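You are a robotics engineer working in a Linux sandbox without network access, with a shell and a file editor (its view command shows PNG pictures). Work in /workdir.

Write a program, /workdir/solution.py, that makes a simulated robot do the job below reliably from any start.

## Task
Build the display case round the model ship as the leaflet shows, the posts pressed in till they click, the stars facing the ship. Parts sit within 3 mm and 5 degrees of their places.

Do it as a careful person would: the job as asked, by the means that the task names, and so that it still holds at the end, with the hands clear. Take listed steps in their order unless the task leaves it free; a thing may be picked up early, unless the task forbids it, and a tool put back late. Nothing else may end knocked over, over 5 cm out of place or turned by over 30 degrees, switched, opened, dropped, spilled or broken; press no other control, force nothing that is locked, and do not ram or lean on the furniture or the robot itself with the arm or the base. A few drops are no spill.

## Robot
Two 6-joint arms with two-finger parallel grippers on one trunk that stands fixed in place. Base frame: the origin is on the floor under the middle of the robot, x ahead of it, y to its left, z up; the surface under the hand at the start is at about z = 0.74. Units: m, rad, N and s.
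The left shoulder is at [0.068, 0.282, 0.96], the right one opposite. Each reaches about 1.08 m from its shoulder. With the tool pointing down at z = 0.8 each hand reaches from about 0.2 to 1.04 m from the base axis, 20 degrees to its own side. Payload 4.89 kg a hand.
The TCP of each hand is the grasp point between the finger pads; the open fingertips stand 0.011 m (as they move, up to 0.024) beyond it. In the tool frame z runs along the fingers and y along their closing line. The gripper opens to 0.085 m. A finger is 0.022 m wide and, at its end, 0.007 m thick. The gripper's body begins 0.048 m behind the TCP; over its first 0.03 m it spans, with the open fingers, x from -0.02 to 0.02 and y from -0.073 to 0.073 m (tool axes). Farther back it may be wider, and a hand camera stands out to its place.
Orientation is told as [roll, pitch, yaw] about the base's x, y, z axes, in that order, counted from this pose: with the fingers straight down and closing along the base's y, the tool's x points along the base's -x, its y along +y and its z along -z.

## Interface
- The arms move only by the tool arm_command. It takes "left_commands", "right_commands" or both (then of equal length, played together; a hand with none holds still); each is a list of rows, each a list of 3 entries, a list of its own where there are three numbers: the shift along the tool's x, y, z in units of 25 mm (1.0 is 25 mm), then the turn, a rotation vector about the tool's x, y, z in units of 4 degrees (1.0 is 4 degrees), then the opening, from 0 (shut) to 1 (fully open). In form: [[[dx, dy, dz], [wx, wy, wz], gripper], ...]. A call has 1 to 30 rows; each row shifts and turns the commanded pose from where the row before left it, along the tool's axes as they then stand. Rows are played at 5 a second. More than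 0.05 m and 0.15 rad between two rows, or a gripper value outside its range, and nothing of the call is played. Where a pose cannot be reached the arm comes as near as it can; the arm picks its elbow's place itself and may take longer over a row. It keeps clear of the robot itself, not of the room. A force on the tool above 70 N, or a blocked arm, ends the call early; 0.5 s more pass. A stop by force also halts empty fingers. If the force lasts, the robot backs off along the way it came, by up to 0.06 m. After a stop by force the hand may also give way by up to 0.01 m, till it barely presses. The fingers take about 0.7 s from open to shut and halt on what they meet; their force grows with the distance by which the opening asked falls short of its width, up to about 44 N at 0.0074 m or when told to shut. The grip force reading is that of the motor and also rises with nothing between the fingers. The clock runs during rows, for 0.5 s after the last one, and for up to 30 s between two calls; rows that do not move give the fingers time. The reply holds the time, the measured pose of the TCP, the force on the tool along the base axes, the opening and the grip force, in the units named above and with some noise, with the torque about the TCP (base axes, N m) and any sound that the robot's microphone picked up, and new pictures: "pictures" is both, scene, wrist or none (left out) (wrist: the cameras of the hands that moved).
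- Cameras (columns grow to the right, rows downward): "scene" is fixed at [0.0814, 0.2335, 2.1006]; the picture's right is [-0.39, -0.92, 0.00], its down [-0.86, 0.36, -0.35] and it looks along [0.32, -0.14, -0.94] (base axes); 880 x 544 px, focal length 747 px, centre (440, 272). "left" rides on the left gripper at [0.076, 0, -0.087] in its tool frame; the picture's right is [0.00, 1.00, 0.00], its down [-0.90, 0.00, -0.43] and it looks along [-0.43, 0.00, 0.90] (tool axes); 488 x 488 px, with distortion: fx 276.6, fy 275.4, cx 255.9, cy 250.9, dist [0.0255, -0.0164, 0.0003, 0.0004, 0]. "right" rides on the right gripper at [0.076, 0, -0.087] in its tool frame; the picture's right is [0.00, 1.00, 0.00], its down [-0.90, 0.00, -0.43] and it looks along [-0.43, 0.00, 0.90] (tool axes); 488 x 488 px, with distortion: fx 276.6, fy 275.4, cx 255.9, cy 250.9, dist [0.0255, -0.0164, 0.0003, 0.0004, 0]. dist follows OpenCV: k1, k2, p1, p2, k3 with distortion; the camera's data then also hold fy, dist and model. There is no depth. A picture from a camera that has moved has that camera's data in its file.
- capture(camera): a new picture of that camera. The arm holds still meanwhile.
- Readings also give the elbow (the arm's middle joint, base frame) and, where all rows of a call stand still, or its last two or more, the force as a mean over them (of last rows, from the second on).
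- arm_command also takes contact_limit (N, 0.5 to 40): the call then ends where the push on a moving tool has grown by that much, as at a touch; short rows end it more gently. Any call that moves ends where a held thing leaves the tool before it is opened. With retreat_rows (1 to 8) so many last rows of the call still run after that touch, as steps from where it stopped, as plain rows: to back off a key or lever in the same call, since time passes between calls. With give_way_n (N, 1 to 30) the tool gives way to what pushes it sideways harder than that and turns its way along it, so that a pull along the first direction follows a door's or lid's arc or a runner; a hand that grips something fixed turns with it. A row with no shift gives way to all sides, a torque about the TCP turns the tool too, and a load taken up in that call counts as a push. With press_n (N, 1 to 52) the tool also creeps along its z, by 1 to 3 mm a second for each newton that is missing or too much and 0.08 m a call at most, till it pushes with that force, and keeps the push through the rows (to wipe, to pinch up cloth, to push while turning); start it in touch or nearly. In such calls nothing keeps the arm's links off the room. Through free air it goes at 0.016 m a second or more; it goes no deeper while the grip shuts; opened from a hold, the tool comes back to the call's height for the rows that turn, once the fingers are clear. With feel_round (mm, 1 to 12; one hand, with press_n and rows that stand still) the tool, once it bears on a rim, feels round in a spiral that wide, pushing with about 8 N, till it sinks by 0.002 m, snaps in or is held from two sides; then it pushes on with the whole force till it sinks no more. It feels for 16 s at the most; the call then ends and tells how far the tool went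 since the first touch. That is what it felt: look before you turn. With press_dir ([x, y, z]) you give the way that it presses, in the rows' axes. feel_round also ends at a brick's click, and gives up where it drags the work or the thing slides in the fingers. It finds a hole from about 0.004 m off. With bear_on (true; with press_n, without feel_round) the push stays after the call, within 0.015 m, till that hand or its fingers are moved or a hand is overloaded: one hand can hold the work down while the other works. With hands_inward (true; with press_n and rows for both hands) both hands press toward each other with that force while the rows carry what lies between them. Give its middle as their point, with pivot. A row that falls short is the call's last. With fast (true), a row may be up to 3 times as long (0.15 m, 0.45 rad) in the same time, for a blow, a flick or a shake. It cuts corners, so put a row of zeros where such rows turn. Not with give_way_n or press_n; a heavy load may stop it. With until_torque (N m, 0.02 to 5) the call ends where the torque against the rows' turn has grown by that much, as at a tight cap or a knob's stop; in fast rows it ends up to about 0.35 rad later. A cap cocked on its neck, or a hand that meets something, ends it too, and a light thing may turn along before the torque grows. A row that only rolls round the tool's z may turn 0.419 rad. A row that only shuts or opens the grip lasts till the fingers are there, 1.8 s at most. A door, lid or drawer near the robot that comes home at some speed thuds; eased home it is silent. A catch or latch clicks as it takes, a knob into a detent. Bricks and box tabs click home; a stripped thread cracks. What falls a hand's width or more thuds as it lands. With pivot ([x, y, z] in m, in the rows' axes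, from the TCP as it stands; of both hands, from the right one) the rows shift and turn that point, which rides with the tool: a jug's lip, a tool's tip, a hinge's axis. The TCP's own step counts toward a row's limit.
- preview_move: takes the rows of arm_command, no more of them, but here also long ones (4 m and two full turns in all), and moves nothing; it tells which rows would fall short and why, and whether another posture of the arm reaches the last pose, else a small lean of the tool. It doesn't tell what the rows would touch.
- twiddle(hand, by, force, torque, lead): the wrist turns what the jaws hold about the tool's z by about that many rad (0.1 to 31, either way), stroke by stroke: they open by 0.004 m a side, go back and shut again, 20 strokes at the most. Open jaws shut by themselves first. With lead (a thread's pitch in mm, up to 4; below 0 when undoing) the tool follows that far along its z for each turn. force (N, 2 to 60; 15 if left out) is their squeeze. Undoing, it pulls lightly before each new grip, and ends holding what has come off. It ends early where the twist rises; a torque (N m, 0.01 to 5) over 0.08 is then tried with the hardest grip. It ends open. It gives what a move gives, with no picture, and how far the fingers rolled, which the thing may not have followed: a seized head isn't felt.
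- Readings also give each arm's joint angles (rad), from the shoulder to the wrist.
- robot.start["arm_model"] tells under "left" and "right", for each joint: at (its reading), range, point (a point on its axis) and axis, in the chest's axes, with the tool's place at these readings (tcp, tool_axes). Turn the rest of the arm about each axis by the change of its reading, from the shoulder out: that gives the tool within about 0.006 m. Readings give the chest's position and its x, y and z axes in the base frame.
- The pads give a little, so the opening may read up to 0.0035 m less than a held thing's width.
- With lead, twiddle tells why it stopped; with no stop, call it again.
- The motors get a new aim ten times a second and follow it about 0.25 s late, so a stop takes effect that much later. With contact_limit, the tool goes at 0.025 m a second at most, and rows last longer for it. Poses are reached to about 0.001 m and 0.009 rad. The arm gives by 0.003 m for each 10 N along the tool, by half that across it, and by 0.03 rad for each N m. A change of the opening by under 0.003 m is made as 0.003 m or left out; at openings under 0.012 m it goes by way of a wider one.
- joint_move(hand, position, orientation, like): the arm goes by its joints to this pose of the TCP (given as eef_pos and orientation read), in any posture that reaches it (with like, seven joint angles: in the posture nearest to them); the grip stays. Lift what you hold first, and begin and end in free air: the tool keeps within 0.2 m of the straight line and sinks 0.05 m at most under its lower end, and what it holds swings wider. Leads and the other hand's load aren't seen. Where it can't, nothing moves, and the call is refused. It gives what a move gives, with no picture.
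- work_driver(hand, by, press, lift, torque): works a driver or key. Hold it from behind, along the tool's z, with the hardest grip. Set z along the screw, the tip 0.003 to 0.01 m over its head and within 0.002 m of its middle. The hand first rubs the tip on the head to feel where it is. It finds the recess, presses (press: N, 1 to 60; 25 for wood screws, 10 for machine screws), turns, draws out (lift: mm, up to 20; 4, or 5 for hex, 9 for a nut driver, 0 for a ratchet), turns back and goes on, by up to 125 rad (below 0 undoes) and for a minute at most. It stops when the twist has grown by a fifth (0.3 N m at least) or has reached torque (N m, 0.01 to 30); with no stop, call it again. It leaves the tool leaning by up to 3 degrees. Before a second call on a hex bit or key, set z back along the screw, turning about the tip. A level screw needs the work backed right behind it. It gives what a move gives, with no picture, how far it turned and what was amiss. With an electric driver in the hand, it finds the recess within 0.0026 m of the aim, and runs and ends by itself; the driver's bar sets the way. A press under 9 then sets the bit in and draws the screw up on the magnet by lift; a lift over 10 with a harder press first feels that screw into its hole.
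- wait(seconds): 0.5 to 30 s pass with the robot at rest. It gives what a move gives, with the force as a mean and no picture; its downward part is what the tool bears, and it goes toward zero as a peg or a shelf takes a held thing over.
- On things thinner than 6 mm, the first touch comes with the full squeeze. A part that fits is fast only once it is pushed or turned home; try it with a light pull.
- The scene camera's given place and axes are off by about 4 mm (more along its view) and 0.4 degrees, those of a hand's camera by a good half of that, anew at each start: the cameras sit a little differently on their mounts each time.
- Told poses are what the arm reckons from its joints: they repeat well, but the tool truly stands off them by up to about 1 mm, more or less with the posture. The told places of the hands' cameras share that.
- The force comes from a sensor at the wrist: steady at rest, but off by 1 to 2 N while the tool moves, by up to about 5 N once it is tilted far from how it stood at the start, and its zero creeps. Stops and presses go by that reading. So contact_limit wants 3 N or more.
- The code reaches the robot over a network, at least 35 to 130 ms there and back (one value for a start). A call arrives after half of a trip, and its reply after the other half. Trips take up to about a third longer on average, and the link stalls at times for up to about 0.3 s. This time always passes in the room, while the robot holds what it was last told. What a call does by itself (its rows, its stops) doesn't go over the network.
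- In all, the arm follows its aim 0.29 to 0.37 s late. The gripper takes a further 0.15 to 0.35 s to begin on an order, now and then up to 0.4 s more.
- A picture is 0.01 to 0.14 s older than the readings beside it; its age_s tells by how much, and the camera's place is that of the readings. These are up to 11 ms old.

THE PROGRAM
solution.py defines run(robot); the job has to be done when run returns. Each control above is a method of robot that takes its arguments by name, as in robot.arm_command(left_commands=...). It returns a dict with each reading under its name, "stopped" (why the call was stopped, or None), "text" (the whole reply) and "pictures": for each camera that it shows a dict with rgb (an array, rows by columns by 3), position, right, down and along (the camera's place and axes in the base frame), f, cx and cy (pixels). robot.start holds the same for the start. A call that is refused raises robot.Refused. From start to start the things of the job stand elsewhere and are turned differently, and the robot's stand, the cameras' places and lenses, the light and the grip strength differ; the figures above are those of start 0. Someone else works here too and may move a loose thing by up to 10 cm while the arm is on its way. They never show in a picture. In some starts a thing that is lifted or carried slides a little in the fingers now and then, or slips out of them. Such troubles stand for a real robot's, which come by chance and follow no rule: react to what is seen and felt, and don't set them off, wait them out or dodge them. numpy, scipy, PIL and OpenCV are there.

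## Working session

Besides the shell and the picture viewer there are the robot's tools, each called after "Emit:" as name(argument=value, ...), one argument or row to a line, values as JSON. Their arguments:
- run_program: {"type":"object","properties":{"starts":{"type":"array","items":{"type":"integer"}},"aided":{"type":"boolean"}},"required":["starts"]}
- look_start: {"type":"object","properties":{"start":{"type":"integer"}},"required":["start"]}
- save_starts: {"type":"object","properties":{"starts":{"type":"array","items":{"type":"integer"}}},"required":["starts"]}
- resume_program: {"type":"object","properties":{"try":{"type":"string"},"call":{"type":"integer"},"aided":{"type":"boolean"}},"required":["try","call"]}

Start 0 reads:
t: 0.0
left_eef_pos: [0.6116, 0.3174, 1.0831]
left_orientation: [0.0, 0.0, 0.0]
left_wrist_force: [0.0, 0.0, 0.0]
left_wrist_torque: [0.0, 0.0, 0.0]
left_grip_width: 0.0853
left_gripper_force: 0.1
left_joint angles: [-0.058, 0.134, 0.0, 1.581, 1.716, 1.571, -0.058]
left_elbow: [0.117, 0.416, 1.381]
right_eef_pos: [0.5491, -0.111, 0.9962]
right_orientation: [0.0, 0.003, -0.002]
right_wrist_force: [0.0, 0.0, 0.0]
right_wrist_torque: [0.0, 0.0, 0.0]
right_grip_width: 0.0853
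right_gripper_force: 0.0
right_joint angles: [0.33, 0.227, 0.0, 1.696, 1.922, 1.571, 0.33]
right_elbow: [0.1481, -0.3822, 1.374]
chest position: [-0.0, -0.0001, 0.96]
chest axes: [[1.0, -0.0002, 0.0], [0.0002, 1.0, 0.0], [0.0, 0.0, 1.0]]
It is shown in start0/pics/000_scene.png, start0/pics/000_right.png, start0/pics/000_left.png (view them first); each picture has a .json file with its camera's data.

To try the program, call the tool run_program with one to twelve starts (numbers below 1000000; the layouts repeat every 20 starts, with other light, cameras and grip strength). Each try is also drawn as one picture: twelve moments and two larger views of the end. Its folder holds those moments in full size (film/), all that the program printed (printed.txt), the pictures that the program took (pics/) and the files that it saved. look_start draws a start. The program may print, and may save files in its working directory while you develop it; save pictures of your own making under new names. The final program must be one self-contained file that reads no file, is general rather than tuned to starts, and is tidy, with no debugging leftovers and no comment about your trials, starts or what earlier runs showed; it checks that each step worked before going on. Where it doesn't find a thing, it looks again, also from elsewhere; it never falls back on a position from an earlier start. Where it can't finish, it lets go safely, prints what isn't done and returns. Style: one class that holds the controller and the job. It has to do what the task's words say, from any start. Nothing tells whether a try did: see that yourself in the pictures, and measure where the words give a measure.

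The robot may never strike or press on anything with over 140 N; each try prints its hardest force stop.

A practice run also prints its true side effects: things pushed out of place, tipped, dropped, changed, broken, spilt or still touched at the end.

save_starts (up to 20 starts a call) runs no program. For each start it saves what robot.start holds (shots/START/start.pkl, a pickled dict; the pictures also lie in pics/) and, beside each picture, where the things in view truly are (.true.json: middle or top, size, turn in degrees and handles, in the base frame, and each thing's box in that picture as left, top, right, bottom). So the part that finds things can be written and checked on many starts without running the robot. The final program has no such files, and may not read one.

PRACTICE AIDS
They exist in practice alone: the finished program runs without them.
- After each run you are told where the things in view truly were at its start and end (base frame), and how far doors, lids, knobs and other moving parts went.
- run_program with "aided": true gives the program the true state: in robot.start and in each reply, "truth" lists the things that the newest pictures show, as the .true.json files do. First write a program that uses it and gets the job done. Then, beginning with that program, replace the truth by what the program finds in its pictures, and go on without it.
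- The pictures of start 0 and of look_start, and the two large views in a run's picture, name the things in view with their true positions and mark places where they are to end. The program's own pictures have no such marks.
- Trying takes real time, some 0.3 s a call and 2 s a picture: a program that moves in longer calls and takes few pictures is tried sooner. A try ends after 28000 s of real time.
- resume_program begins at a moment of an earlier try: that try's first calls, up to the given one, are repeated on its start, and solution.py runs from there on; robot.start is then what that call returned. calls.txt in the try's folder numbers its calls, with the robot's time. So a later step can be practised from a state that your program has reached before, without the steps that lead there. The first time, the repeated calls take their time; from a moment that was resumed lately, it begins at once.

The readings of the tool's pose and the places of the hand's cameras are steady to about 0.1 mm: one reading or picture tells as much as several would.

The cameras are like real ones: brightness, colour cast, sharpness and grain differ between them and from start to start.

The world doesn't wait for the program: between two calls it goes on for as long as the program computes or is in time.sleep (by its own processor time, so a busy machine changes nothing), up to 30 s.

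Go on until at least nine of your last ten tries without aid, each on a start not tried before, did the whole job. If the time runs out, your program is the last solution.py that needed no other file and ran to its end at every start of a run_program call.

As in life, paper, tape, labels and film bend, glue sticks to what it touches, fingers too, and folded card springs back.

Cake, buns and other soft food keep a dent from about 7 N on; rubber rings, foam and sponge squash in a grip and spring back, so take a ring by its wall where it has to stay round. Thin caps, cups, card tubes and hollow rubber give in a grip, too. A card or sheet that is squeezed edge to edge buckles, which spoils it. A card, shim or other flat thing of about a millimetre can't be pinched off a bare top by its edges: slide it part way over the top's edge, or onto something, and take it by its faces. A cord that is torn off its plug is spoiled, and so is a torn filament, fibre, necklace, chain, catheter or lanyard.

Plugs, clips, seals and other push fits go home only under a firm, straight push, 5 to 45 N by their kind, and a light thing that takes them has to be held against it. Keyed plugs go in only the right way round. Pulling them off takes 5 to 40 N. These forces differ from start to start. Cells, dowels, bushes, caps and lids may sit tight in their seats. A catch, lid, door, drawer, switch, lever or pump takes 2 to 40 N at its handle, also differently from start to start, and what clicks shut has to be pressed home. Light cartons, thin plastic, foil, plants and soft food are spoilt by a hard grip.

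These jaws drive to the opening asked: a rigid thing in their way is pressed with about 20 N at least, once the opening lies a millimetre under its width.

```bash
cd /workdir; ls -laR . | head -50; cat start0/pics/*.json; nproc; free -g; python3 -c "import cv2, scipy, numpy; print(cv2.__version__, scipy.__version__, numpy.__version__)"
```

```text
.:
total 16
drwxr-xr-x  4 agent agent 4096 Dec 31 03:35 .
drwxr-xr-x 22 root  root  4096 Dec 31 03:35 ..
drwxr-xr-x  2 agent agent 4096 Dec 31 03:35 pics
drwxr-xr-x  3 agent agent 4096 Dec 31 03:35 start0

./pics:
total 8
drwxr-xr-x 2 agent agent 4096 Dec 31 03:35 .
drwxr-xr-x 4 agent agent 4096 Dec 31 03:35 ..

./start0:
total 12
drwxr-xr-x 3 agent agent 4096 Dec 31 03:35 .
drwxr-xr-x 4 agent agent 4096 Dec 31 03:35 ..
drwxr-xr-x 2 agent agent 4096 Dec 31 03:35 pics

./start0/pics:
total 1420
drwxr-xr-x 2 agent agent   4096 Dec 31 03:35 .
drwxr-xr-x 3 agent agent   4096 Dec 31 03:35 ..
-rw-r--r-- 1 agent agent    275 Jan  1  1970 000_left.json
-rw-r--r-- 1 agent agent 357215 Jan  1  1970 000_left.png
-rw-r--r-- 1 agent agent    274 Jan  1  1970 000_right.json
-rw-r--r-- 1 agent agent 329376 Jan  1  1970 000_right.png
-rw-r--r-- 1 agent agent    199 Jan  1  1970 000_scene.json
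-rw-r--r-- 1 agent agent 740088 Jan  1  1970 000_scene.png
{"position": [0.5365, 0.3183, 1.1704], "right": [-0.0001, 1.0, -0.0008], "down": [0.9022, 0.0004, 0.4312], "along": [0.4312, -0.0006, -0.9022], "f": 276.6, "cx": 255.9, "cy": 250.9, "fy": 275.4, "dist": [0.0255, -0.0164, 0.0003, 0.0004, 0], "model": "radial", "age_s": 0.081}{"position": [0.4739, -0.1101, 1.0837], "right": [0.0003, 1.0, -0.0004], "down": [0.9038, -0.0001, 0.428], "along": [0.428, -0.0005, -0.9038], "f": 276.6, "cx": 255.9, "cy": 250.9, "fy": 275.4, "dist": [0.0255, -0.0164, 0.0003, 0.0004, 0], "model": "radial", "age_s": 0.078}{"position": [0.0814, 0.2335, 2.1006], "right": [-0.3876, -0.9218, 0.0], "down": [-0.8629, 0.3628, -0.3519], "along": [0.3243, -0.1364, -0.9361], "f": 747.3, "cx": 440.0, "cy": 272.0, "age_s": 0.094}2
               total        used        free      shared  buff/cache   available
Mem:               3           0           3           0           0           3
Swap:              0           0           0
4.12.0 1.16.1 2.3.5
```

View /workdir/start0/pics/000_scene.png

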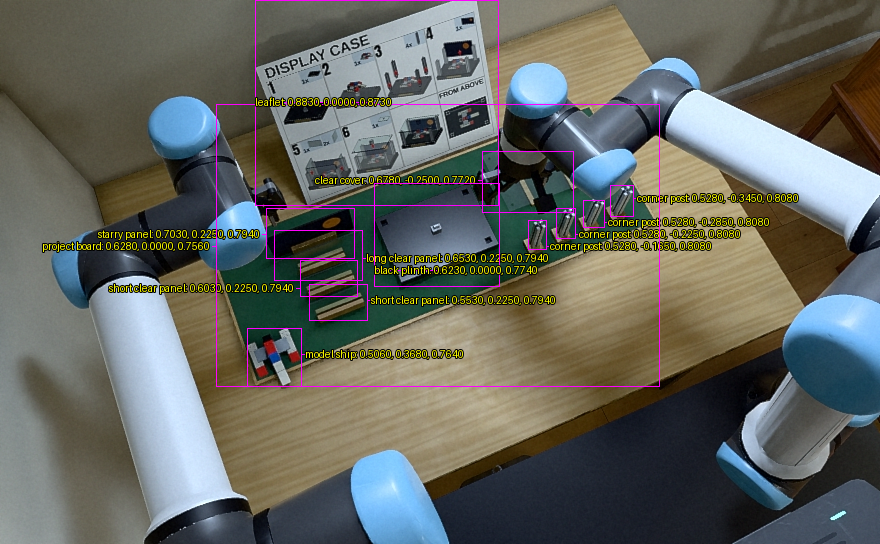

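View /workdir/start0/pics/000_right.png

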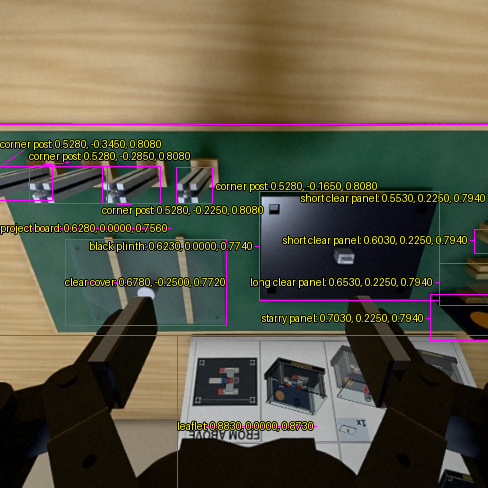

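View /workdir/start0/pics/000_left.png

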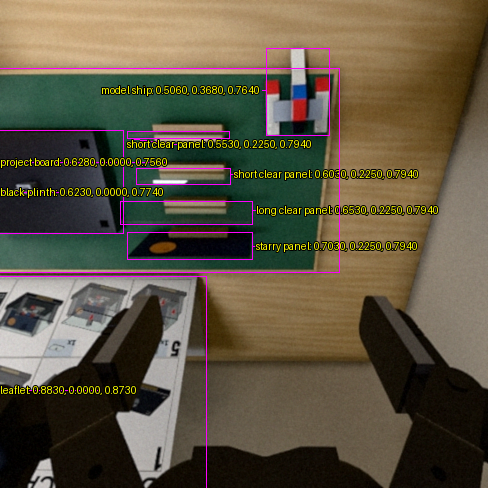

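Emit:
save_starts(
  starts=[0,1,2,3,4,5,6,7,8,9,10,11,12,13,14,15,16,17,18,19],
)

```text
shots/0: start.pkl, pics/000_scene.true.json, pics/000_right.true.json, pics/000_left.true.json
shots/1: start.pkl, pics/000_scene.true.json, pics/000_right.true.json, pics/000_left.true.json
shots/2: start.pkl, pics/000_scene.true.json, pics/000_right.true.json, pics/000_left.true.json
shots/3: start.pkl, pics/000_scene.true.json, pics/000_right.true.json, pics/000_left.true.json
shots/4: start.pkl, pics/000_scene.true.json, pics/000_right.true.json, pics/000_left.true.json
shots/5: start.pkl, pics/000_scene.true.json, pics/000_right.true.json, pics/000_left.true.json
shots/6: start.pkl, pics/000_scene.true.json, pics/000_right.true.json, pics/000_left.true.json
shots/7: start.pkl, pics/000_scene.true.json, pics/000_right.true.json, pics/000_left.true.json
shots/8: start.pkl, pics/000_scene.true.json, pics/000_right.true.json, pics/000_left.true.json
shots/9: start.pkl, pics/000_scene.true.json, pics/000_right.true.json, pics/000_left.true.json
shots/10: start.pkl, pics/000_scene.true.json, pics/000_right.true.json, pics/000_left.true.json
shots/11: start.pkl, pics/000_scene.true.json, pics/000_right.true.json, pics/000_left.true.json
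shots/12: start.pkl, pics/000_scene.true.json, pics/000_right.true.json, pics/000_left.true.json
shots/13: start.pkl, pics/000_scene.true.json, pics/000_right.true.json, pics/000_left.true.json
shots/14: start.pkl, pics/000_scene.true.json, pics/000_right.true.json, pics/000_left.true.json
shots/15: start.pkl, pics/000_scene.true.json, pics/000_right.true.json, pics/000_left.true.json
shots/16: start.pkl, pics/000_scene.true.json, pics/000_right.true.json, pics/000_left.true.json
shots/17: start.pkl, pics/000_scene.true.json, pics/000_right.true.json, pics/000_left.true.json
shots/18: start.pkl, pics/000_scene.true.json, pics/000_right.true.json, pics/000_left.true.json
shots/19: start.pkl, pics/000_scene.true.json, pics/000_right.true.json, pics/000_left.true.json
```

```bash
cd /workdir; ls shots/0 shots/0/pics; cat shots/0/pics/000_scene.true.json; python3 -c "
import pickle
d=pickle.load(open('shots/0/start.pkl','rb'))
for k,v in d.items():
    if k=='pictures':
        for c,p in v.items(): print(c,{a:(b if a!='rgb' else b.shape) for a,b in p.items()})
    else: print(k,v)
"
```

```text
shots/0:
pics
start.pkl

shots/0/pics:
000_left.json
000_left.png
000_left.true.json
000_right.json
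000_right.png
000_right.true.json
000_scene.json
000_scene.png
000_scene.true.json
{"time_s": 0.0, "things": [{"name": "model ship", "centre": [0.506, 0.368, 0.764], "size": [0.096, 0.08, 0.03], "yaw": -177.0, "tilt": 0, "foot_top_z": [0.749, 0.78], "box": [247, 328, 301, 386]}, {"name": "short clear panel", "centre": [0.553, 0.225, 0.794], "size": [0.104, 0.003, 0.09], "yaw": -90.0, "tilt": 0, "foot_top_z": [0.749, 0.839], "box": [309, 284, 367, 319]}, {"name": "short clear panel", "centre": [0.603, 0.225, 0.794], "size": [0.104, 0.003, 0.09], "yaw": -90.0, "tilt": 0, "foot_top_z": [0.749, 0.839], "box": [300, 260, 357, 297]}, {"name": "long clear panel", "centre": [0.653, 0.225, 0.794], "size": [0.164, 0.003, 0.09], "yaw": -90.0, "tilt": 0, "foot_top_z": [0.749, 0.839], "box": [274, 231, 362, 280]}, {"name": "starry panel", "centre": [0.703, 0.225, 0.794], "size": [0.164, 0.003, 0.09], "yaw": -90.0, "tilt": 0, "foot_top_z": [0.749, 0.839], "box": [266, 208, 354, 258]}, {"name": "clear cover", "centre": [0.678, -0.25, 0.772], "size": [0.196, 0.136, 0.026], "yaw": -90.0, "tilt": 0, "foot_top_z": [0.759, 0.785], "box": [482, 150, 572, 212]}, {"name": "corner post", "centre": [0.528, -0.165, 0.808], "size": [0.016, 0.016, 0.113], "yaw": -90.0, "tilt": 0, "foot_top_z": [0.752, 0.865], "box": [528, 220, 546, 249]}, {"name": "corner post", "centre": [0.528, -0.225, 0.808], "size": [0.016, 0.016, 0.113], "yaw": -90.0, "tilt": 0, "foot_top_z": [0.752, 0.865], "box": [556, 208, 575, 238]}, {"name": "corner post", "centre": [0.528, -0.285, 0.808], "size": [0.016, 0.016, 0.113], "yaw": -90.0, "tilt": 0, "foot_top_z": [0.752, 0.865], "box": [583, 200, 604, 227]}, {"name": "corner post", "centre": [0.528, -0.345, 0.808], "size": [0.016, 0.016, 0.113], "yaw": -90.0, "tilt": 0, "foot_top_z":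 [0.752, 0.865], "box": [610, 185, 633, 216]}, {"name": "black plinth", "centre": [0.623, 0.0, 0.774], "size": [0.204, 0.144, 0.051], "yaw": -90.0, "tilt": 0, "foot_top_z": [0.749, 0.8], "box": [374, 183, 499, 286]}, {"name": "project board", "centre": [0.628, 0.0, 0.756], "size": [0.84, 0.3, 0.033], "yaw": -90.0, "tilt": 0, "foot_top_z": [0.74, 0.773], "box": [216, 104, 659, 386]}, {"name": "leaflet", "centre": [0.883, 0.0, 0.873], "size": [0.42, 0.193, 0.265], "yaw": -90.0, "tilt": 0, "foot_top_z": [0.74, 1.005], "box": [255, 0, 498, 205]}]}stopped None
text t: 0.0
left_eef_pos: [0.6116, 0.3174, 1.0831]
left_orientation: [0.0, 0.0, 0.0]
left_wrist_force: [0.0, 0.0, 0.0]
left_wrist_torque: [0.0, 0.0, 0.0]
left_grip_width: 0.0853
left_gripper_force: 0.1
left_joint angles: [-0.058, 0.134, 0.0, 1.581, 1.716, 1.571, -0.058]
left_elbow: [0.117, 0.416, 1.381]
right_eef_pos: [0.5491, -0.111, 0.9962]
right_orientation: [0.0, 0.003, -0.002]
right_wrist_force: [0.0, 0.0, 0.0]
right_wrist_torque: [0.0, 0.0, 0.0]
right_grip_width: 0.0853
right_gripper_force: 0.0
right_joint angles: [0.33, 0.227, 0.0, 1.696, 1.922, 1.571, 0.33]
right_elbow: [0.1481, -0.3822, 1.374]
chest position: [-0.0, -0.0001, 0.96]
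chest axes: [[1.0, -0.0002, 0.0], [0.0002, 1.0, 0.0], [0.0, 0.0, 1.0]]
t 0.0
left_eef_pos [0.6116, 0.3174, 1.0831]
left_orientation [0.0, 0.0, 0.0]
left_wrist_force [0.0, 0.0, 0.0]
left_wrist_torque [0.0, 0.0, 0.0]
left_grip_width 0.0853
left_gripper_force 0.1
left_joint angles [-0.058, 0.134, 0.0, 1.581, 1.716, 1.571, -0.058]
left_elbow [0.117, 0.416, 1.381]
right_eef_pos [0.5491, -0.111, 0.9962]
right_orientation [0.0, 0.003, -0.002]
right_wrist_force [0.0, 0.0, 0.0]
right_wrist_torque [0.0, 0.0, 0.0]
right_grip_width 0.0853
right_gripper_force 0.0
right_joint angles [0.33, 0.227, 0.0, 1.696, 1.922, 1.571, 0.33]
right_elbow [0.1481, -0.3822, 1.374]
chest position [-0.0, -0.0001, 0.96]
chest axes [[1.0, -0.0002, 0.0], [0.0002, 1.0, 0.0], [0.0, 0.0, 1.0]]
scene {'position': array([0.0814, 0.2335, 2.1006]), 'right': array([-0.3876, -0.9218,  0.    ]), 'down': array([-0.8629,  0.3628, -0.3519]), 'along': array([ 0.3243, -0.1364, -0.9361]), 'f': 747.3, 'cx': 440.0, 'cy': 272.0, 'age_s': 0.094, 'rgb': (544, 880, 3)}
right {'position': array([ 0.4739, -0.1101,  1.0837]), 'right': array([ 3.e-04,  1.e+00, -4.e-04]), 'down': array([ 9.038e-01, -1.000e-04,  4.280e-01]), 'along': array([ 4.280e-01, -5.000e-04, -9.038e-01]), 'f': 276.6, 'cx': 255.9, 'cy': 250.9, 'fy': 275.4, 'dist': array([ 0.0255, -0.0164,  0.0003,  0.0004,  0.    ]), 'model': 'radial', 'age_s': 0.078, 'rgb': (488, 488, 3)}
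left {'position': array([0.5365, 0.3183, 1.1704]), 'right': array([-1.e-04,  1.e+00, -8.e-04]), 'down': array([9.022e-01, 4.000e-04, 4.312e-01]), 'along': array([ 4.312e-01, -6.000e-04, -9.022e-01]), 'f': 276.6, 'cx': 255.9, 'cy': 250.9, 'fy': 275.4, 'dist': array([ 0.0255, -0.0164,  0.0003,  0.0004,  0.    ]), 'model': 'radial', 'age_s': 0.081, 'rgb': (488, 488, 3)}
arm_model {'left': {'at': [-0.0576, 0.13387, 0.0, 1.58057, 1.71496, 1.57027, -0.05812], 'range': [[-2.96706, 2.96706], [-1.65806, 1.95477], [0.0, 0.0], [0.03491, 2.86234], [-1.15192, 4.76475], [-2.96706, 2.96706], [-3.05433, 3.05433]], 'point': [[0.06, 0.42, 0.0], [0.068, 0.2822, 0.0], [0.068, 0.2822, 0.0], [0.1171, 0.4163, 0.4212], [0.5044, 0.4386, 0.3651], [0.5117, 0.3118, 0.3651], [0.6116, 0.3176, 0.2651]], 'axis': [[0.0, 0.0, -1.0], [-0.0576, 0.9983, 0.0], [0.0, 0.0, 0.0], [-0.0576, 0.9983, 0.0], [0.0576, -0.9983, 0.0], [0.9983, 0.0576, 0.0005], [-0.0006, 0.0006, 1.0]], 'slides': [False, False, False, False, False, False, False], 'tcp': [0.6117, 0.3175, 0.1231], 'tool_axes': [[-1.0, 0.0005, -0.0006], [0.0005, 1.0, -0.0006], [0.0006, -0.0006, -1.0]]}, 'right': {'at': [0.32969, 0.22724, 0.0, 1.69663, 1.92126, 1.5701, 0.33057], 'range': [[-2.96706, 2.96706], [-1.65806, 1.95477], [0.0, 0.0], [0.03491, 2.86234], [-1.15192, 4.76475], [-2.96706, 2.96706], [-3.05433, 3.05433]], 'point': [[0.06, -0.42, 0.0], [0.0153, -0.2894, 0.0], [0.0153, -0.2894, 0.0], [0.1483, -0.3824, 0.4141], [0.4963, -0.2633, 0.2786], [0.4552, -0.1431, 0.2786], [0.5495, -0.1108, 0.1783]], 'axis': [[0.0, 0.0, 1.0], [-0.3238, 0.9461, 0.0], [0.0, 0.0, 0.0], [-0.3238, 0.9461, 0.0], [0.3238, -0.9461, 0.0], [-0.9461, -0.3238, 0.0026], [-0.0027, -0.0001, -1.0]], 'slides': [False, False, False, False, False, False, False], 'tcp': [0.5492, -0.1108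, 0.0363], 'tool_axes': [[-1.0, 0.0009, 0.0027], [0.0009, 1.0, -0.0001], [-0.0027, -0.0001, -1.0]]}}
```

```bash
cd /workdir; python3 -c "
import json,pickle
for s in range(20):
    d=pickle.load(open(f'shots/{s}/start.pkl','rb'))
    print('==',s,d['left_eef_pos'],d['right_eef_pos'],d['left_orientation'],d['right_orientation'],d['chest position'],d['chest axes'][0],d['scene']['position'],d['scene']['f'],d['left']['f'],d['right']['f'])
    for t in json.load(open(f'shots/{s}/pics/000_scene.true.json'))['things']:
        print('   ',t['name'],t['centre'],t['size'],t['yaw'],t['tilt'],t['foot_top_z'])
" | head -150
python3 -c "
from PIL import Image
for k in range(4):
    W=Image.new('RGB',(880*2,544*3))
    for i in range(5):
        W.paste(Image.open(f'/workdir/shots/{k*5+i}/pics/000_scene.png'),((i%2)*880,(i//2)*544))
    W.save(f'/workdir/pics/sc{k}.png')
"
```

```text
Traceback (most recent call last):
  File "<string>", line 5, in <module>
    print('==',s,d['left_eef_pos'],d['right_eef_pos'],d['left_orientation'],d['right_orientation'],d['chest position'],d['chest axes'][0],d['scene']['position'],d['scene']['f'],d['left']['f'],d['right']['f'])
                                                                                                                                          ~^^^^^^^^^
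KeyError: 'scene'
```

View /workdir/pics/sc0.png

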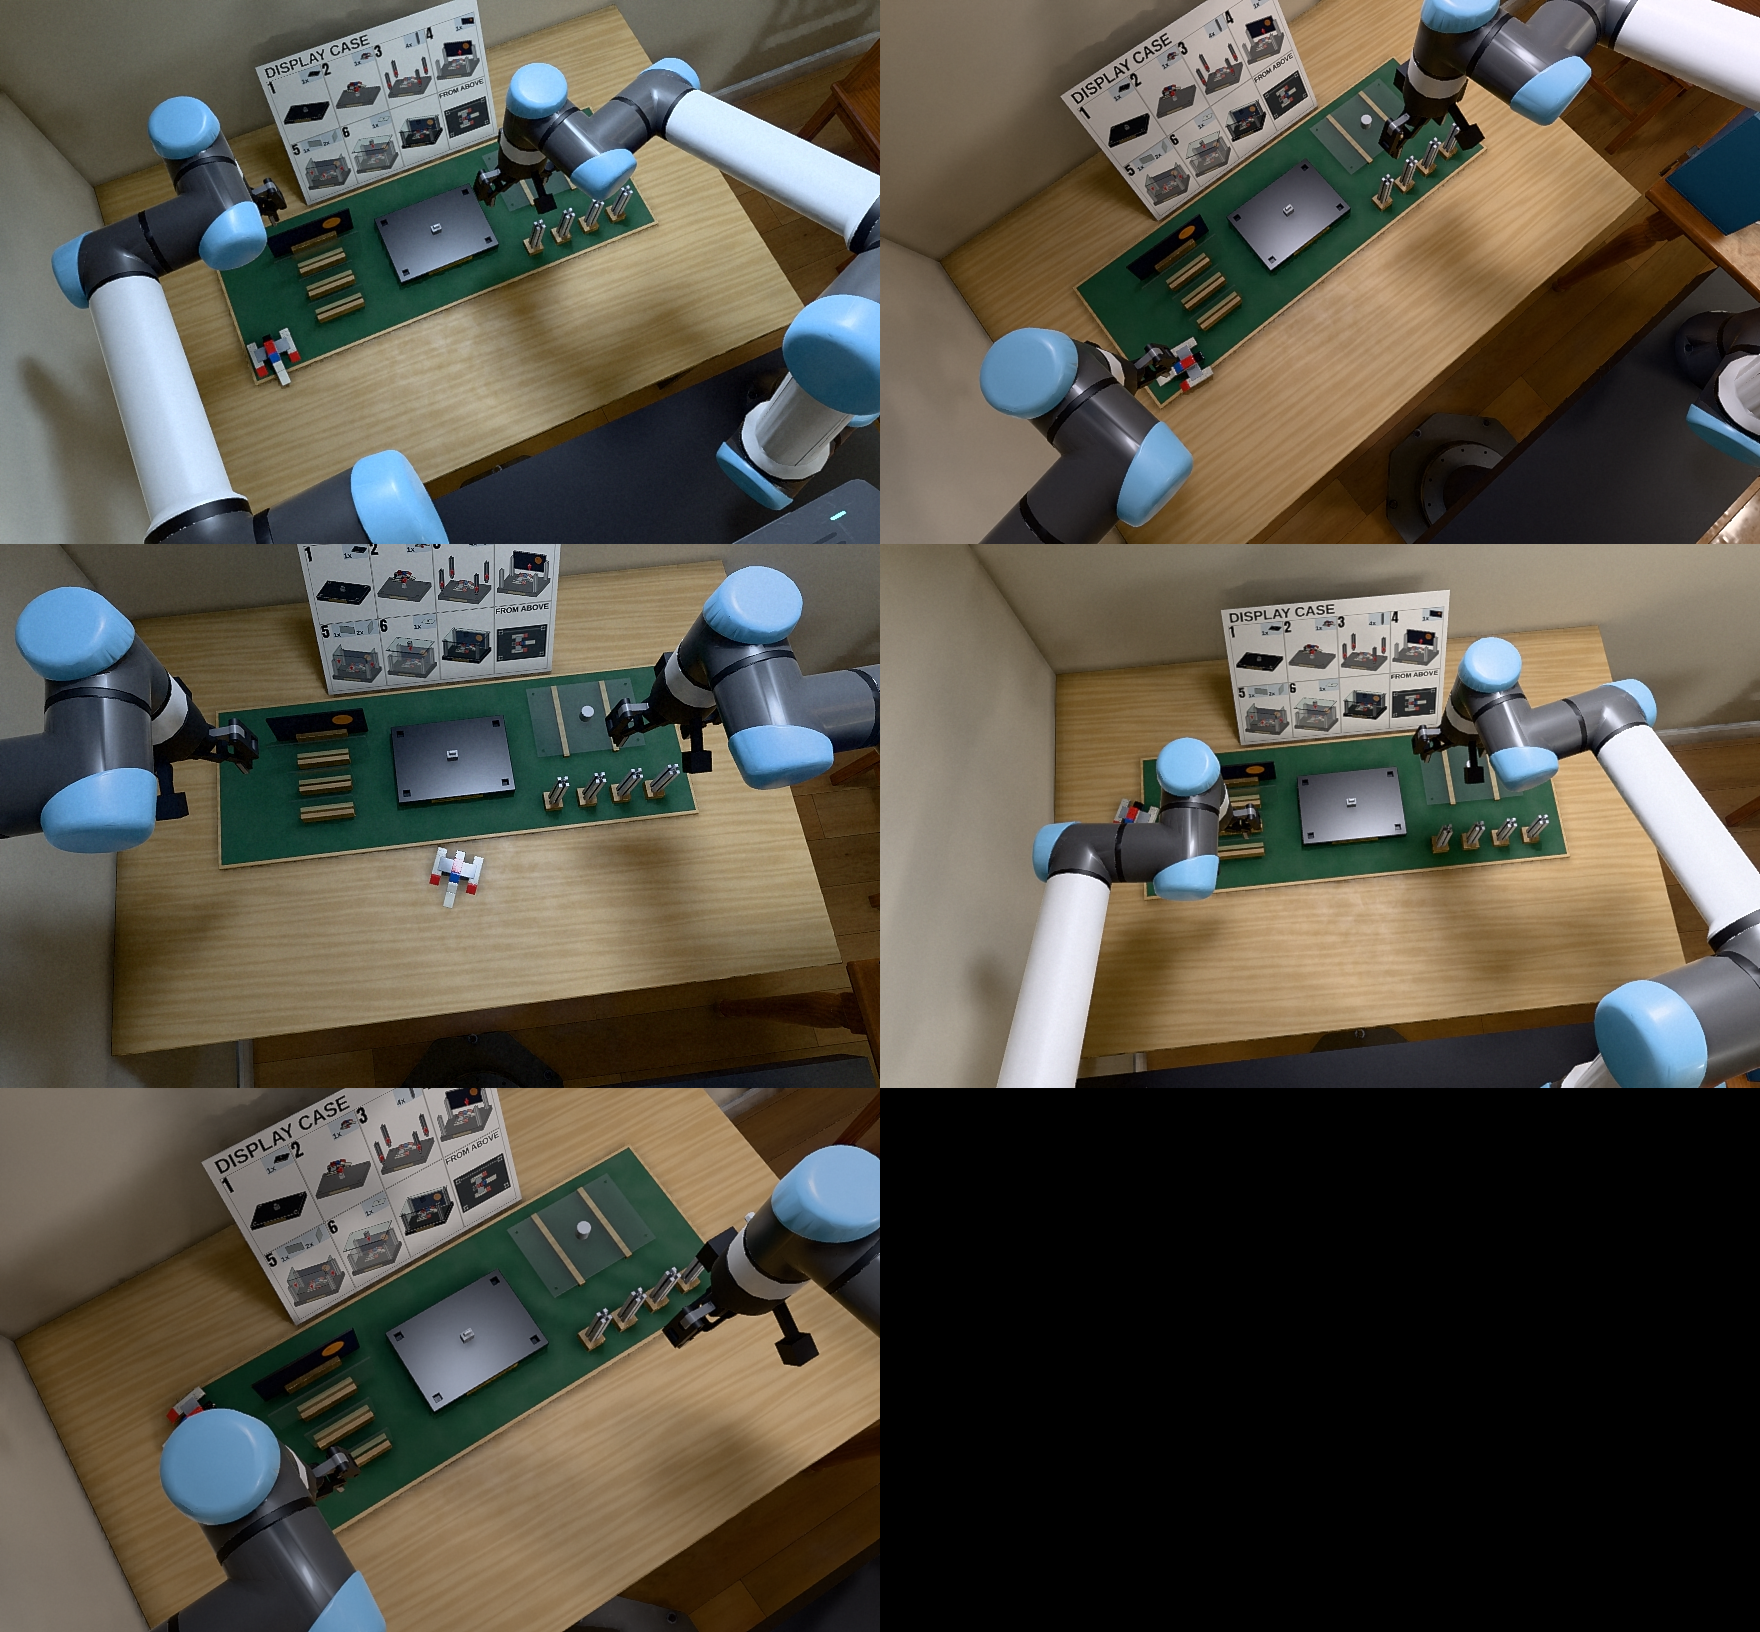

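```bash
cd /workdir; python3 -c "
import json,pickle,numpy as np
for s in range(20):
    d=pickle.load(open(f'shots/{s}/start.pkl','rb'))
    P=d['pictures']
    print('==',s,d['left_eef_pos'],d['right_eef_pos'],d['left_orientation'],d['right_orientation'],d['chest position'],d['chest axes'][0],P['scene']['position'],P['scene']['f'],P['left']['f'],P['right']['f'])
    T={}
    for c in ['scene','left','right']:
      for t in json.load(open(f'shots/{s}/pics/000_{c}.true.json'))['things']:
        T[(t['name'],tuple(t['centre']))]=t
    b=[t for t in T.values() if t['name']=='project board'][0]
    a=np.radians(b['yaw']+90); R=np.array([[np.cos(a),np.sin(a)],[-np.sin(a),np.cos(a)]])
    print('  board',b['centre'],b['yaw'],b['size'])
    print('   ',' | '.join(f\"{t['name'][:9]} {np.round(R@(np.array(t['centre'][:2])-b['centre'][:2])*1000).astype(int)} {t['yaw']-b['yaw']:.0f}\" for t in T.values() if t is not b))
"
```

```text
== 0 [0.6116, 0.3174, 1.0831] [0.5491, -0.111, 0.9962] [0.0, 0.0, 0.0] [0.0, 0.003, -0.002] [-0.0, -0.0001, 0.96] [1.0, -0.0002, 0.0] [0.0814 0.2335 2.1006] 747.3 276.6 276.6
  board [0.628, 0.0, 0.756] -90.0 [0.84, 0.3, 0.033]
    model shi [-122  368] -87 | short cle [-75 225] 0 | short cle [-25 225] 0 | long clea [ 25 225] 0 | starry pa [ 75 225] 0 | clear cov [  50 -250] 0 | corner po [-100 -165] 0 | corner po [-100 -225] 0 | corner po [-100 -285] 0 | corner po [-100 -345] 0 | black pli [-5  0] 0 | leaflet [255   0] 0
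== 1 [0.6107, 0.3766, 1.0369] [0.6592, -0.1804, 1.0299] [0.0, 0.0, 0.0] [0.0, 0.0, -0.001] [-0.0001, 0.0001, 0.9601] [1.0, -0.0002, 0.0] [0.4172 0.2151 1.79  ] 550.3 276.6 276.6
  board [0.778, 0.0, 0.756] -90.0 [0.84, 0.3, 0.033]
    model shi [-115  347] 172 | short cle [-75 225] 0 | short cle [-25 225] 0 | long clea [ 25 225] 0 | starry pa [ 75 225] 0 | clear cov [  50 -250] 0 | corner po [-100 -165] 0 | corner po [-100 -225] 0 | corner po [-100 -285] 0 | corner po [-100 -345] 0 | black pli [-5  0] 0
== 2 [0.6181, 0.3174, 1.0929] [0.6265, -0.2557, 1.0203] [0.0, 0.0, 0.0] [0.0, 0.0, -0.002] [0.0001, 0.0002, 0.9601] [1.0, -0.0002, 0.0] [0.3194 0.0728 1.7901] 620.4 276.6 276.6
  board [0.728, 0.0, 0.756] -90.0 [0.84, 0.3, 0.033]
    model shi [-215   22] 249 | short cle [-75 225] 0 | short cle [-25 225] 0 | long clea [ 25 225] 0 | starry pa [ 75 225] 0 | clear cov [  50 -250] 0 | corner po [-100 -165] 0 | corner po [-100 -225] 0 | corner po [-100 -285] 0 | corner po [-100 -345] 0 | black pli [-5  0] 0
== 3 [0.5063, 0.2411, 1.028] [0.6033, -0.1579, 1.0364] [0.0, 0.0, 0.0] [0.0, 0.0, 0.0] [-0.0001, 0.0, 0.96] [1.0, -0.0002, 0.0] [0.1336 0.1137 2.1692] 747.3 276.6 276.6
  board [0.628, 0.0, 0.756] -90.0 [0.84, 0.3, 0.033]
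    model shi [  3 439] 246 | short cle [-75 225] 0 | short cle [-25 225] 0 | long clea [ 25 225] 0 | starry pa [ 75 225] 0 | clear cov [  50 -250] 0 | corner po [-100 -165] 0 | corner po [-100 -225] 0 | corner po [-100 -285] 0 | corner po [-100 -345] 0 | black pli [-5  0] 0 | leaflet [255   0] 0
== 4 [0.5838, 0.3046, 1.0673] [0.527, -0.1918, 1.0478] [0.0, 0.0, 0.0] [0.0, 0.002, -0.002] [0.0001, 0.0001, 0.9598] [1.0, -0.0002, 0.0] [0.4379 0.2168 1.8413] 747.3 276.6 276.6
  board [0.728, 0.0, 0.756] -90.0 [0.84, 0.3, 0.033]
    model shi [ 96 420] 192 | short cle [-75 225] 0 | short cle [-25 225] 0 | long clea [ 25 225] 0 | starry pa [ 75 225] 0 | clear cov [  50 -250] 0 | corner po [-100 -165] 0 | corner po [-100 -225] 0 | corner po [-100 -285] 0 | corner po [-100 -345] 0 | black pli [-5  0] 0
== 5 [0.4924, 0.2666, 1.1024] [0.5567, -0.2074, 1.0981] [0.0, 0.002, 0.002] [0.0, 0.0, 0.0] [0.0001, -0.0, 0.96] [1.0, -0.0002, 0.0] [0.3303 0.0455 1.8189] 715.8 276.6 276.6
  board [0.728, 0.0, 0.756] -90.0 [0.84, 0.3, 0.033]
    model shi [168 464] 146 | short cle [-75 225] 0 | short cle [-25 225] 0 | long clea [ 25 225] 0 | starry pa [ 75 225] 0 | clear cov [  50 -250] 0 | corner po [-100 -165] 0 | corner po [-100 -225] 0 | corner po [-100 -285] 0 | corner po [-100 -345] 0 | black pli [-5  0] 0
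== 6 [0.6194, 0.2926, 1.0659] [0.6492, -0.1909, 0.9959] [0.0, 0.0, 0.0] [0.0, 0.0, -0.002] [-0.0, 0.0, 0.9599] [1.0, -0.0002, 0.0] [0.3766 0.1172 1.7873] 593.6 276.6 276.6
  board [0.778, 0.0, 0.756] -90.0 [0.84, 0.3, 0.033]
    model shi [-150  311] 242 | short cle [-75 225] 0 | short cle [-25 225] 0 | long clea [ 25 225] 0 | starry pa [ 75 225] 0 | clear cov [  50 -250] 0 | corner po [-100 -165] 0 | corner po [-100 -225] 0 | corner po [-100 -285] 0 | corner po [-100 -345] 0 | black pli [-5  0] 0
== 7 [0.6025, 0.2253, 1.0089] [0.5128, -0.2262, 1.0621] [0.0, 0.0, 0.0] [0.0, 0.0, 0.0] [-0.0, -0.0002, 0.96] [1.0, -0.0002, 0.0] [ 0.4147 -0.0555  1.7844] 702.9 276.6 276.6
  board [0.778, 0.0, 0.756] -90.0 [0.84, 0.3, 0.033]
    model shi [-156   92] -44 | short cle [-75 225] 0 | short cle [-25 225] 0 | long clea [ 25 225] 0 | starry pa [ 75 225] 0 | clear cov [  50 -250] 0 | corner po [-100 -165] 0 | corner po [-100 -225] 0 | corner po [-100 -285] 0 | corner po [-100 -345] 0 | black pli [-5  0] 0
== 8 [0.603, 0.2831, 1.0405] [0.5955, -0.1467, 1.0282] [0.0, 0.0, 0.0] [0.0, 0.0, 0.0] [-0.0001, -0.0001, 0.96] [1.0, -0.0002, 0.0] [0.3683 0.1511 1.853 ] 747.3 276.6 276.6
  board [0.678, 0.0, 0.756] -90.0 [0.84, 0.3, 0.033]
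    model shi [  5 430] 159 | short cle [-75 225] 0 | short cle [-25 225] 0 | long clea [ 25 225] 0 | starry pa [ 75 225] 0 | clear cov [  50 -250] 0 | corner po [-100 -165] 0 | corner po [-100 -225] 0 | corner po [-100 -285] 0 | corner po [-100 -345] 0 | black pli [-5  0] 0 | leaflet [255   0] 0
== 9 [0.6005, 0.3579, 1.0078] [0.5395, -0.1511, 1.0664] [0.0, 0.0, 0.0] [0.0, 0.0, 0.0] [-0.0001, 0.0001, 0.9601] [1.0, -0.0002, 0.0] [ 0.437  -0.2078  1.7879] 644.9 276.6 276.6
  board [0.778, 0.0, 0.756] -90.0 [0.84, 0.3, 0.033]
    model shi [-80 379] 77 | short cle [-75 225] 0 | short cle [-25 225] 0 | long clea [ 25 225] 0 | starry pa [ 75 225] 0 | clear cov [  50 -250] 0 | corner po [-100 -165] 0 | corner po [-100 -225] 0 | corner po [-100 -285] 0 | corner po [-100 -345] 0 | black pli [-5  0] 0
== 10 [0.5595, 0.3539, 1.0198] [0.6119, -0.2396, 1.049] [0.0, 0.0, 0.0] [0.0, 0.002, 0.0] [-0.0, -0.0001, 0.9601] [1.0, -0.0002, 0.0] [0.2359 0.095  2.1191] 747.3 276.6 276.6
  board [0.778, 0.0, 0.756] -90.0 [0.84, 0.3, 0.033]
    model shi [-68 365] 251 | short cle [-75 225] 0 | short cle [-25 225] 0 | long clea [ 25 225] 0 | starry pa [ 75 225] 0 | clear cov [  50 -250] 0 | corner po [-100 -165] 0 | corner po [-100 -225] 0 | corner po [-100 -285] 0 | corner po [-100 -345] 0 | black pli [-5  0] 0
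== 11 [0.5118, 0.2289, 1.1006] [0.5473, -0.1209, 1.088] [0.0, 0.0, 0.0] [0.002, 0.0, -0.002] [0.0, 0.0, 0.9601] [1.0, -0.0002, 0.0] [0.4841 0.0878 1.8818] 742.7 276.6 276.6
  board [0.778, 0.0, 0.756] -90.0 [0.84, 0.3, 0.033]
    model shi [-11 493] 23 | short cle [-75 225] 0 | short cle [-25 225] 0 | long clea [ 25 225] 0 | starry pa [ 75 225] 0 | clear cov [  50 -250] 0 | corner po [-100 -165] 0 | corner po [-100 -225] 0 | corner po [-100 -285] 0 | corner po [-100 -345] 0 | black pli [-5  0] 0
== 12 [0.5961, 0.3872, 1.0392] [0.6099, -0.1388, 1.095] [0.0, 0.0, 0.0] [0.0, 0.0, -0.002] [-0.0001, 0.0001, 0.96] [1.0, -0.0002, 0.0] [0.3762 0.1527 1.8145] 747.3 276.6 276.6
  board [0.778, 0.0, 0.756] -90.0 [0.84, 0.3, 0.033]
    model shi [192 466] 86 | short cle [-75 225] 0 | short cle [-25 225] 0 | long clea [ 25 225] 0 | starry pa [ 75 225] 0 | clear cov [  50 -250] 0 | corner po [-100 -165] 0 | corner po [-100 -225] 0 | corner po [-100 -285] 0 | corner po [-100 -345] 0 | black pli [-5  0] 0
== 13 [0.5933, 0.3852, 1.0384] [0.6026, -0.1513, 1.0168] [0.0, 0.0, 0.0] [0.002, 0.0, -0.002] [-0.0, 0.0002, 0.9601] [1.0, -0.0002, 0.0] [ 0.5045 -0.2116  1.7985] 617.9 276.6 276.6
  board [0.778, 0.0, 0.756] -90.0 [0.84, 0.3, 0.033]
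    model shi [-97 351] -29 | short cle [-75 225] 0 | short cle [-25 225] 0 | long clea [ 25 225] 0 | starry pa [ 75 225] 0 | clear cov [  50 -250] 0 | corner po [-100 -165] 0 | corner po [-100 -225] 0 | corner po [-100 -285] 0 | corner po [-100 -345] 0 | black pli [-5  0] 0
== 14 [0.5594, 0.3373, 1.0371] [0.6077, -0.2024, 1.0481] [0.0, 0.0, 0.0] [0.002, 0.0, 0.0] [0.0001, 0.0, 0.9601] [1.0, -0.0002, 0.0] [0.3628 0.0058 1.8267] 606.8 276.6 276.6
  board [0.628, 0.0, 0.756] -90.0 [0.84, 0.3, 0.033]
    model shi [-184  240] 209 | short cle [-75 225] 0 | short cle [-25 225] 0 | long clea [ 25 225] 0 | starry pa [ 75 225] 0 | clear cov [  50 -250] 0 | corner po [-100 -165] 0 | corner po [-100 -225] 0 | corner po [-100 -285] 0 | corner po [-100 -345] 0 | black pli [-5  0] 0 | leaflet [255   0] 0
== 15 [0.6221, 0.2955, 1.0823] [0.652, -0.2227, 1.0413] [0.0, 0.002, 0.0] [0.0, 0.0, 0.0] [0.0001, -0.0001, 0.9599] [1.0, -0.0002, 0.0] [ 0.3358 -0.0914  1.8324] 624.5 276.6 276.6
  board [0.678, 0.0, 0.756] -90.0 [0.84, 0.3, 0.033]
    model shi [-12 428] 13 | short cle [-75 225] 0 | short cle [-25 225] 0 | long clea [ 25 225] 0 | starry pa [ 75 225] 0 | clear cov [  50 -250] 0 | corner po [-100 -165] 0 | corner po [-100 -225] 0 | corner po [-100 -285] 0 | corner po [-100 -345] 0 | black pli [-5  0] 0 | leaflet [255   0] 0
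== 16 [0.4637, 0.315, 1.0948] [0.6297, -0.2204, 1.0463] [0.0, 0.0, 0.0] [0.0, 0.0, 0.0] [-0.0, 0.0001, 0.96] [1.0, -0.0002, 0.0] [0.3705 0.2274 1.8178] 742.1 276.6 276.6
  board [0.678, 0.0, 0.756] -90.0 [0.84, 0.3, 0.033]
    model shi [ 67 395] -81 | short cle [-75 225] 0 | short cle [-25 225] 0 | long clea [ 25 225] 0 | starry pa [ 75 225] 0 | clear cov [  50 -250] 0 | corner po [-100 -165] 0 | corner po [-100 -225] 0 | corner po [-100 -285] 0 | corner po [-100 -345] 0 | black pli [-5  0] 0 | leaflet [255   0] 0
== 17 [0.5956, 0.3424, 1.022] [0.5297, -0.1824, 1.0838] [0.0, 0.0, 0.0] [-0.002, 0.002, 0.002] [0.0, 0.0002, 0.96] [1.0, 0.0, 0.0] [0.3182 0.0344 1.8577] 651.9 276.6 276.6
  board [0.628, 0.0, 0.756] -90.0 [0.84, 0.3, 0.033]
    model shi [-33 454] -85 | short cle [-75 225] 0 | short cle [-25 225] 0 | long clea [ 25 225] 0 | starry pa [ 75 225] 0 | clear cov [  50 -250] 0 | corner po [-100 -165] 0 | corner po [-100 -225] 0 | corner po [-100 -285] 0 | corner po [-100 -345] 0 | black pli [-5  0] 0
== 18 [0.4978, 0.3295, 1.0812] [0.6419, -0.2667, 1.0974] [0.0, 0.0, 0.0] [0.0, 0.0, 0.0] [-0.0001, 0.0001, 0.96] [1.0, -0.0002, 0.0] [0.4336 0.0443 1.8231] 747.3 276.6 276.6Traceback (most recent call last):
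  File "<string>", line 11, in <module>
    b=[t for t in T.values() if t['name']=='project board'][0]
      ~~~~~~~~~~~~~~~~~~~~~~~~~~~~~~~~~~~~~~~~~~~~~~~~~~~~~^^^
IndexError: list index out of range
```

Emit:
look_start(
  start=2,
)

```text
t: 0.0
left_eef_pos: [0.6181, 0.3174, 1.0929]
left_orientation: [0.0, 0.0, 0.0]
left_wrist_force: [0.0, 0.0, 0.0]
left_wrist_torque: [0.0, 0.0, 0.0]
left_grip_width: 0.0852
left_gripper_force: 0.1
left_joint angles: [-0.056, 0.147, 0.0, 1.539, 1.686, 1.571, -0.056]
left_elbow: [0.1229, 0.4172, 1.3801]
right_eef_pos: [0.6265, -0.2557, 1.0203]
right_orientation: [0.0, 0.0, -0.002]
right_wrist_force: [0.0, 0.0, 0.0]
right_wrist_torque: [0.0, 0.0, 0.0]
right_grip_width: 0.0852
right_gripper_force: 0.0
right_joint angles: [0.054, 0.234, 0.0, 1.625, 1.859, 1.571, 0.054]
right_elbow: [0.1581, -0.408, 1.3731]
chest position: [0.0001, 0.0002, 0.9601]
chest axes: [[1.0, -0.0002, 0.0], [0.0002, 1.0, 0.0], [0.0, 0.0, 1.0]]
pictures: runs/002_start2/pics/000_scene.png, runs/002_start2/pics/000_right.png, runs/002_start2/pics/000_left.png
```

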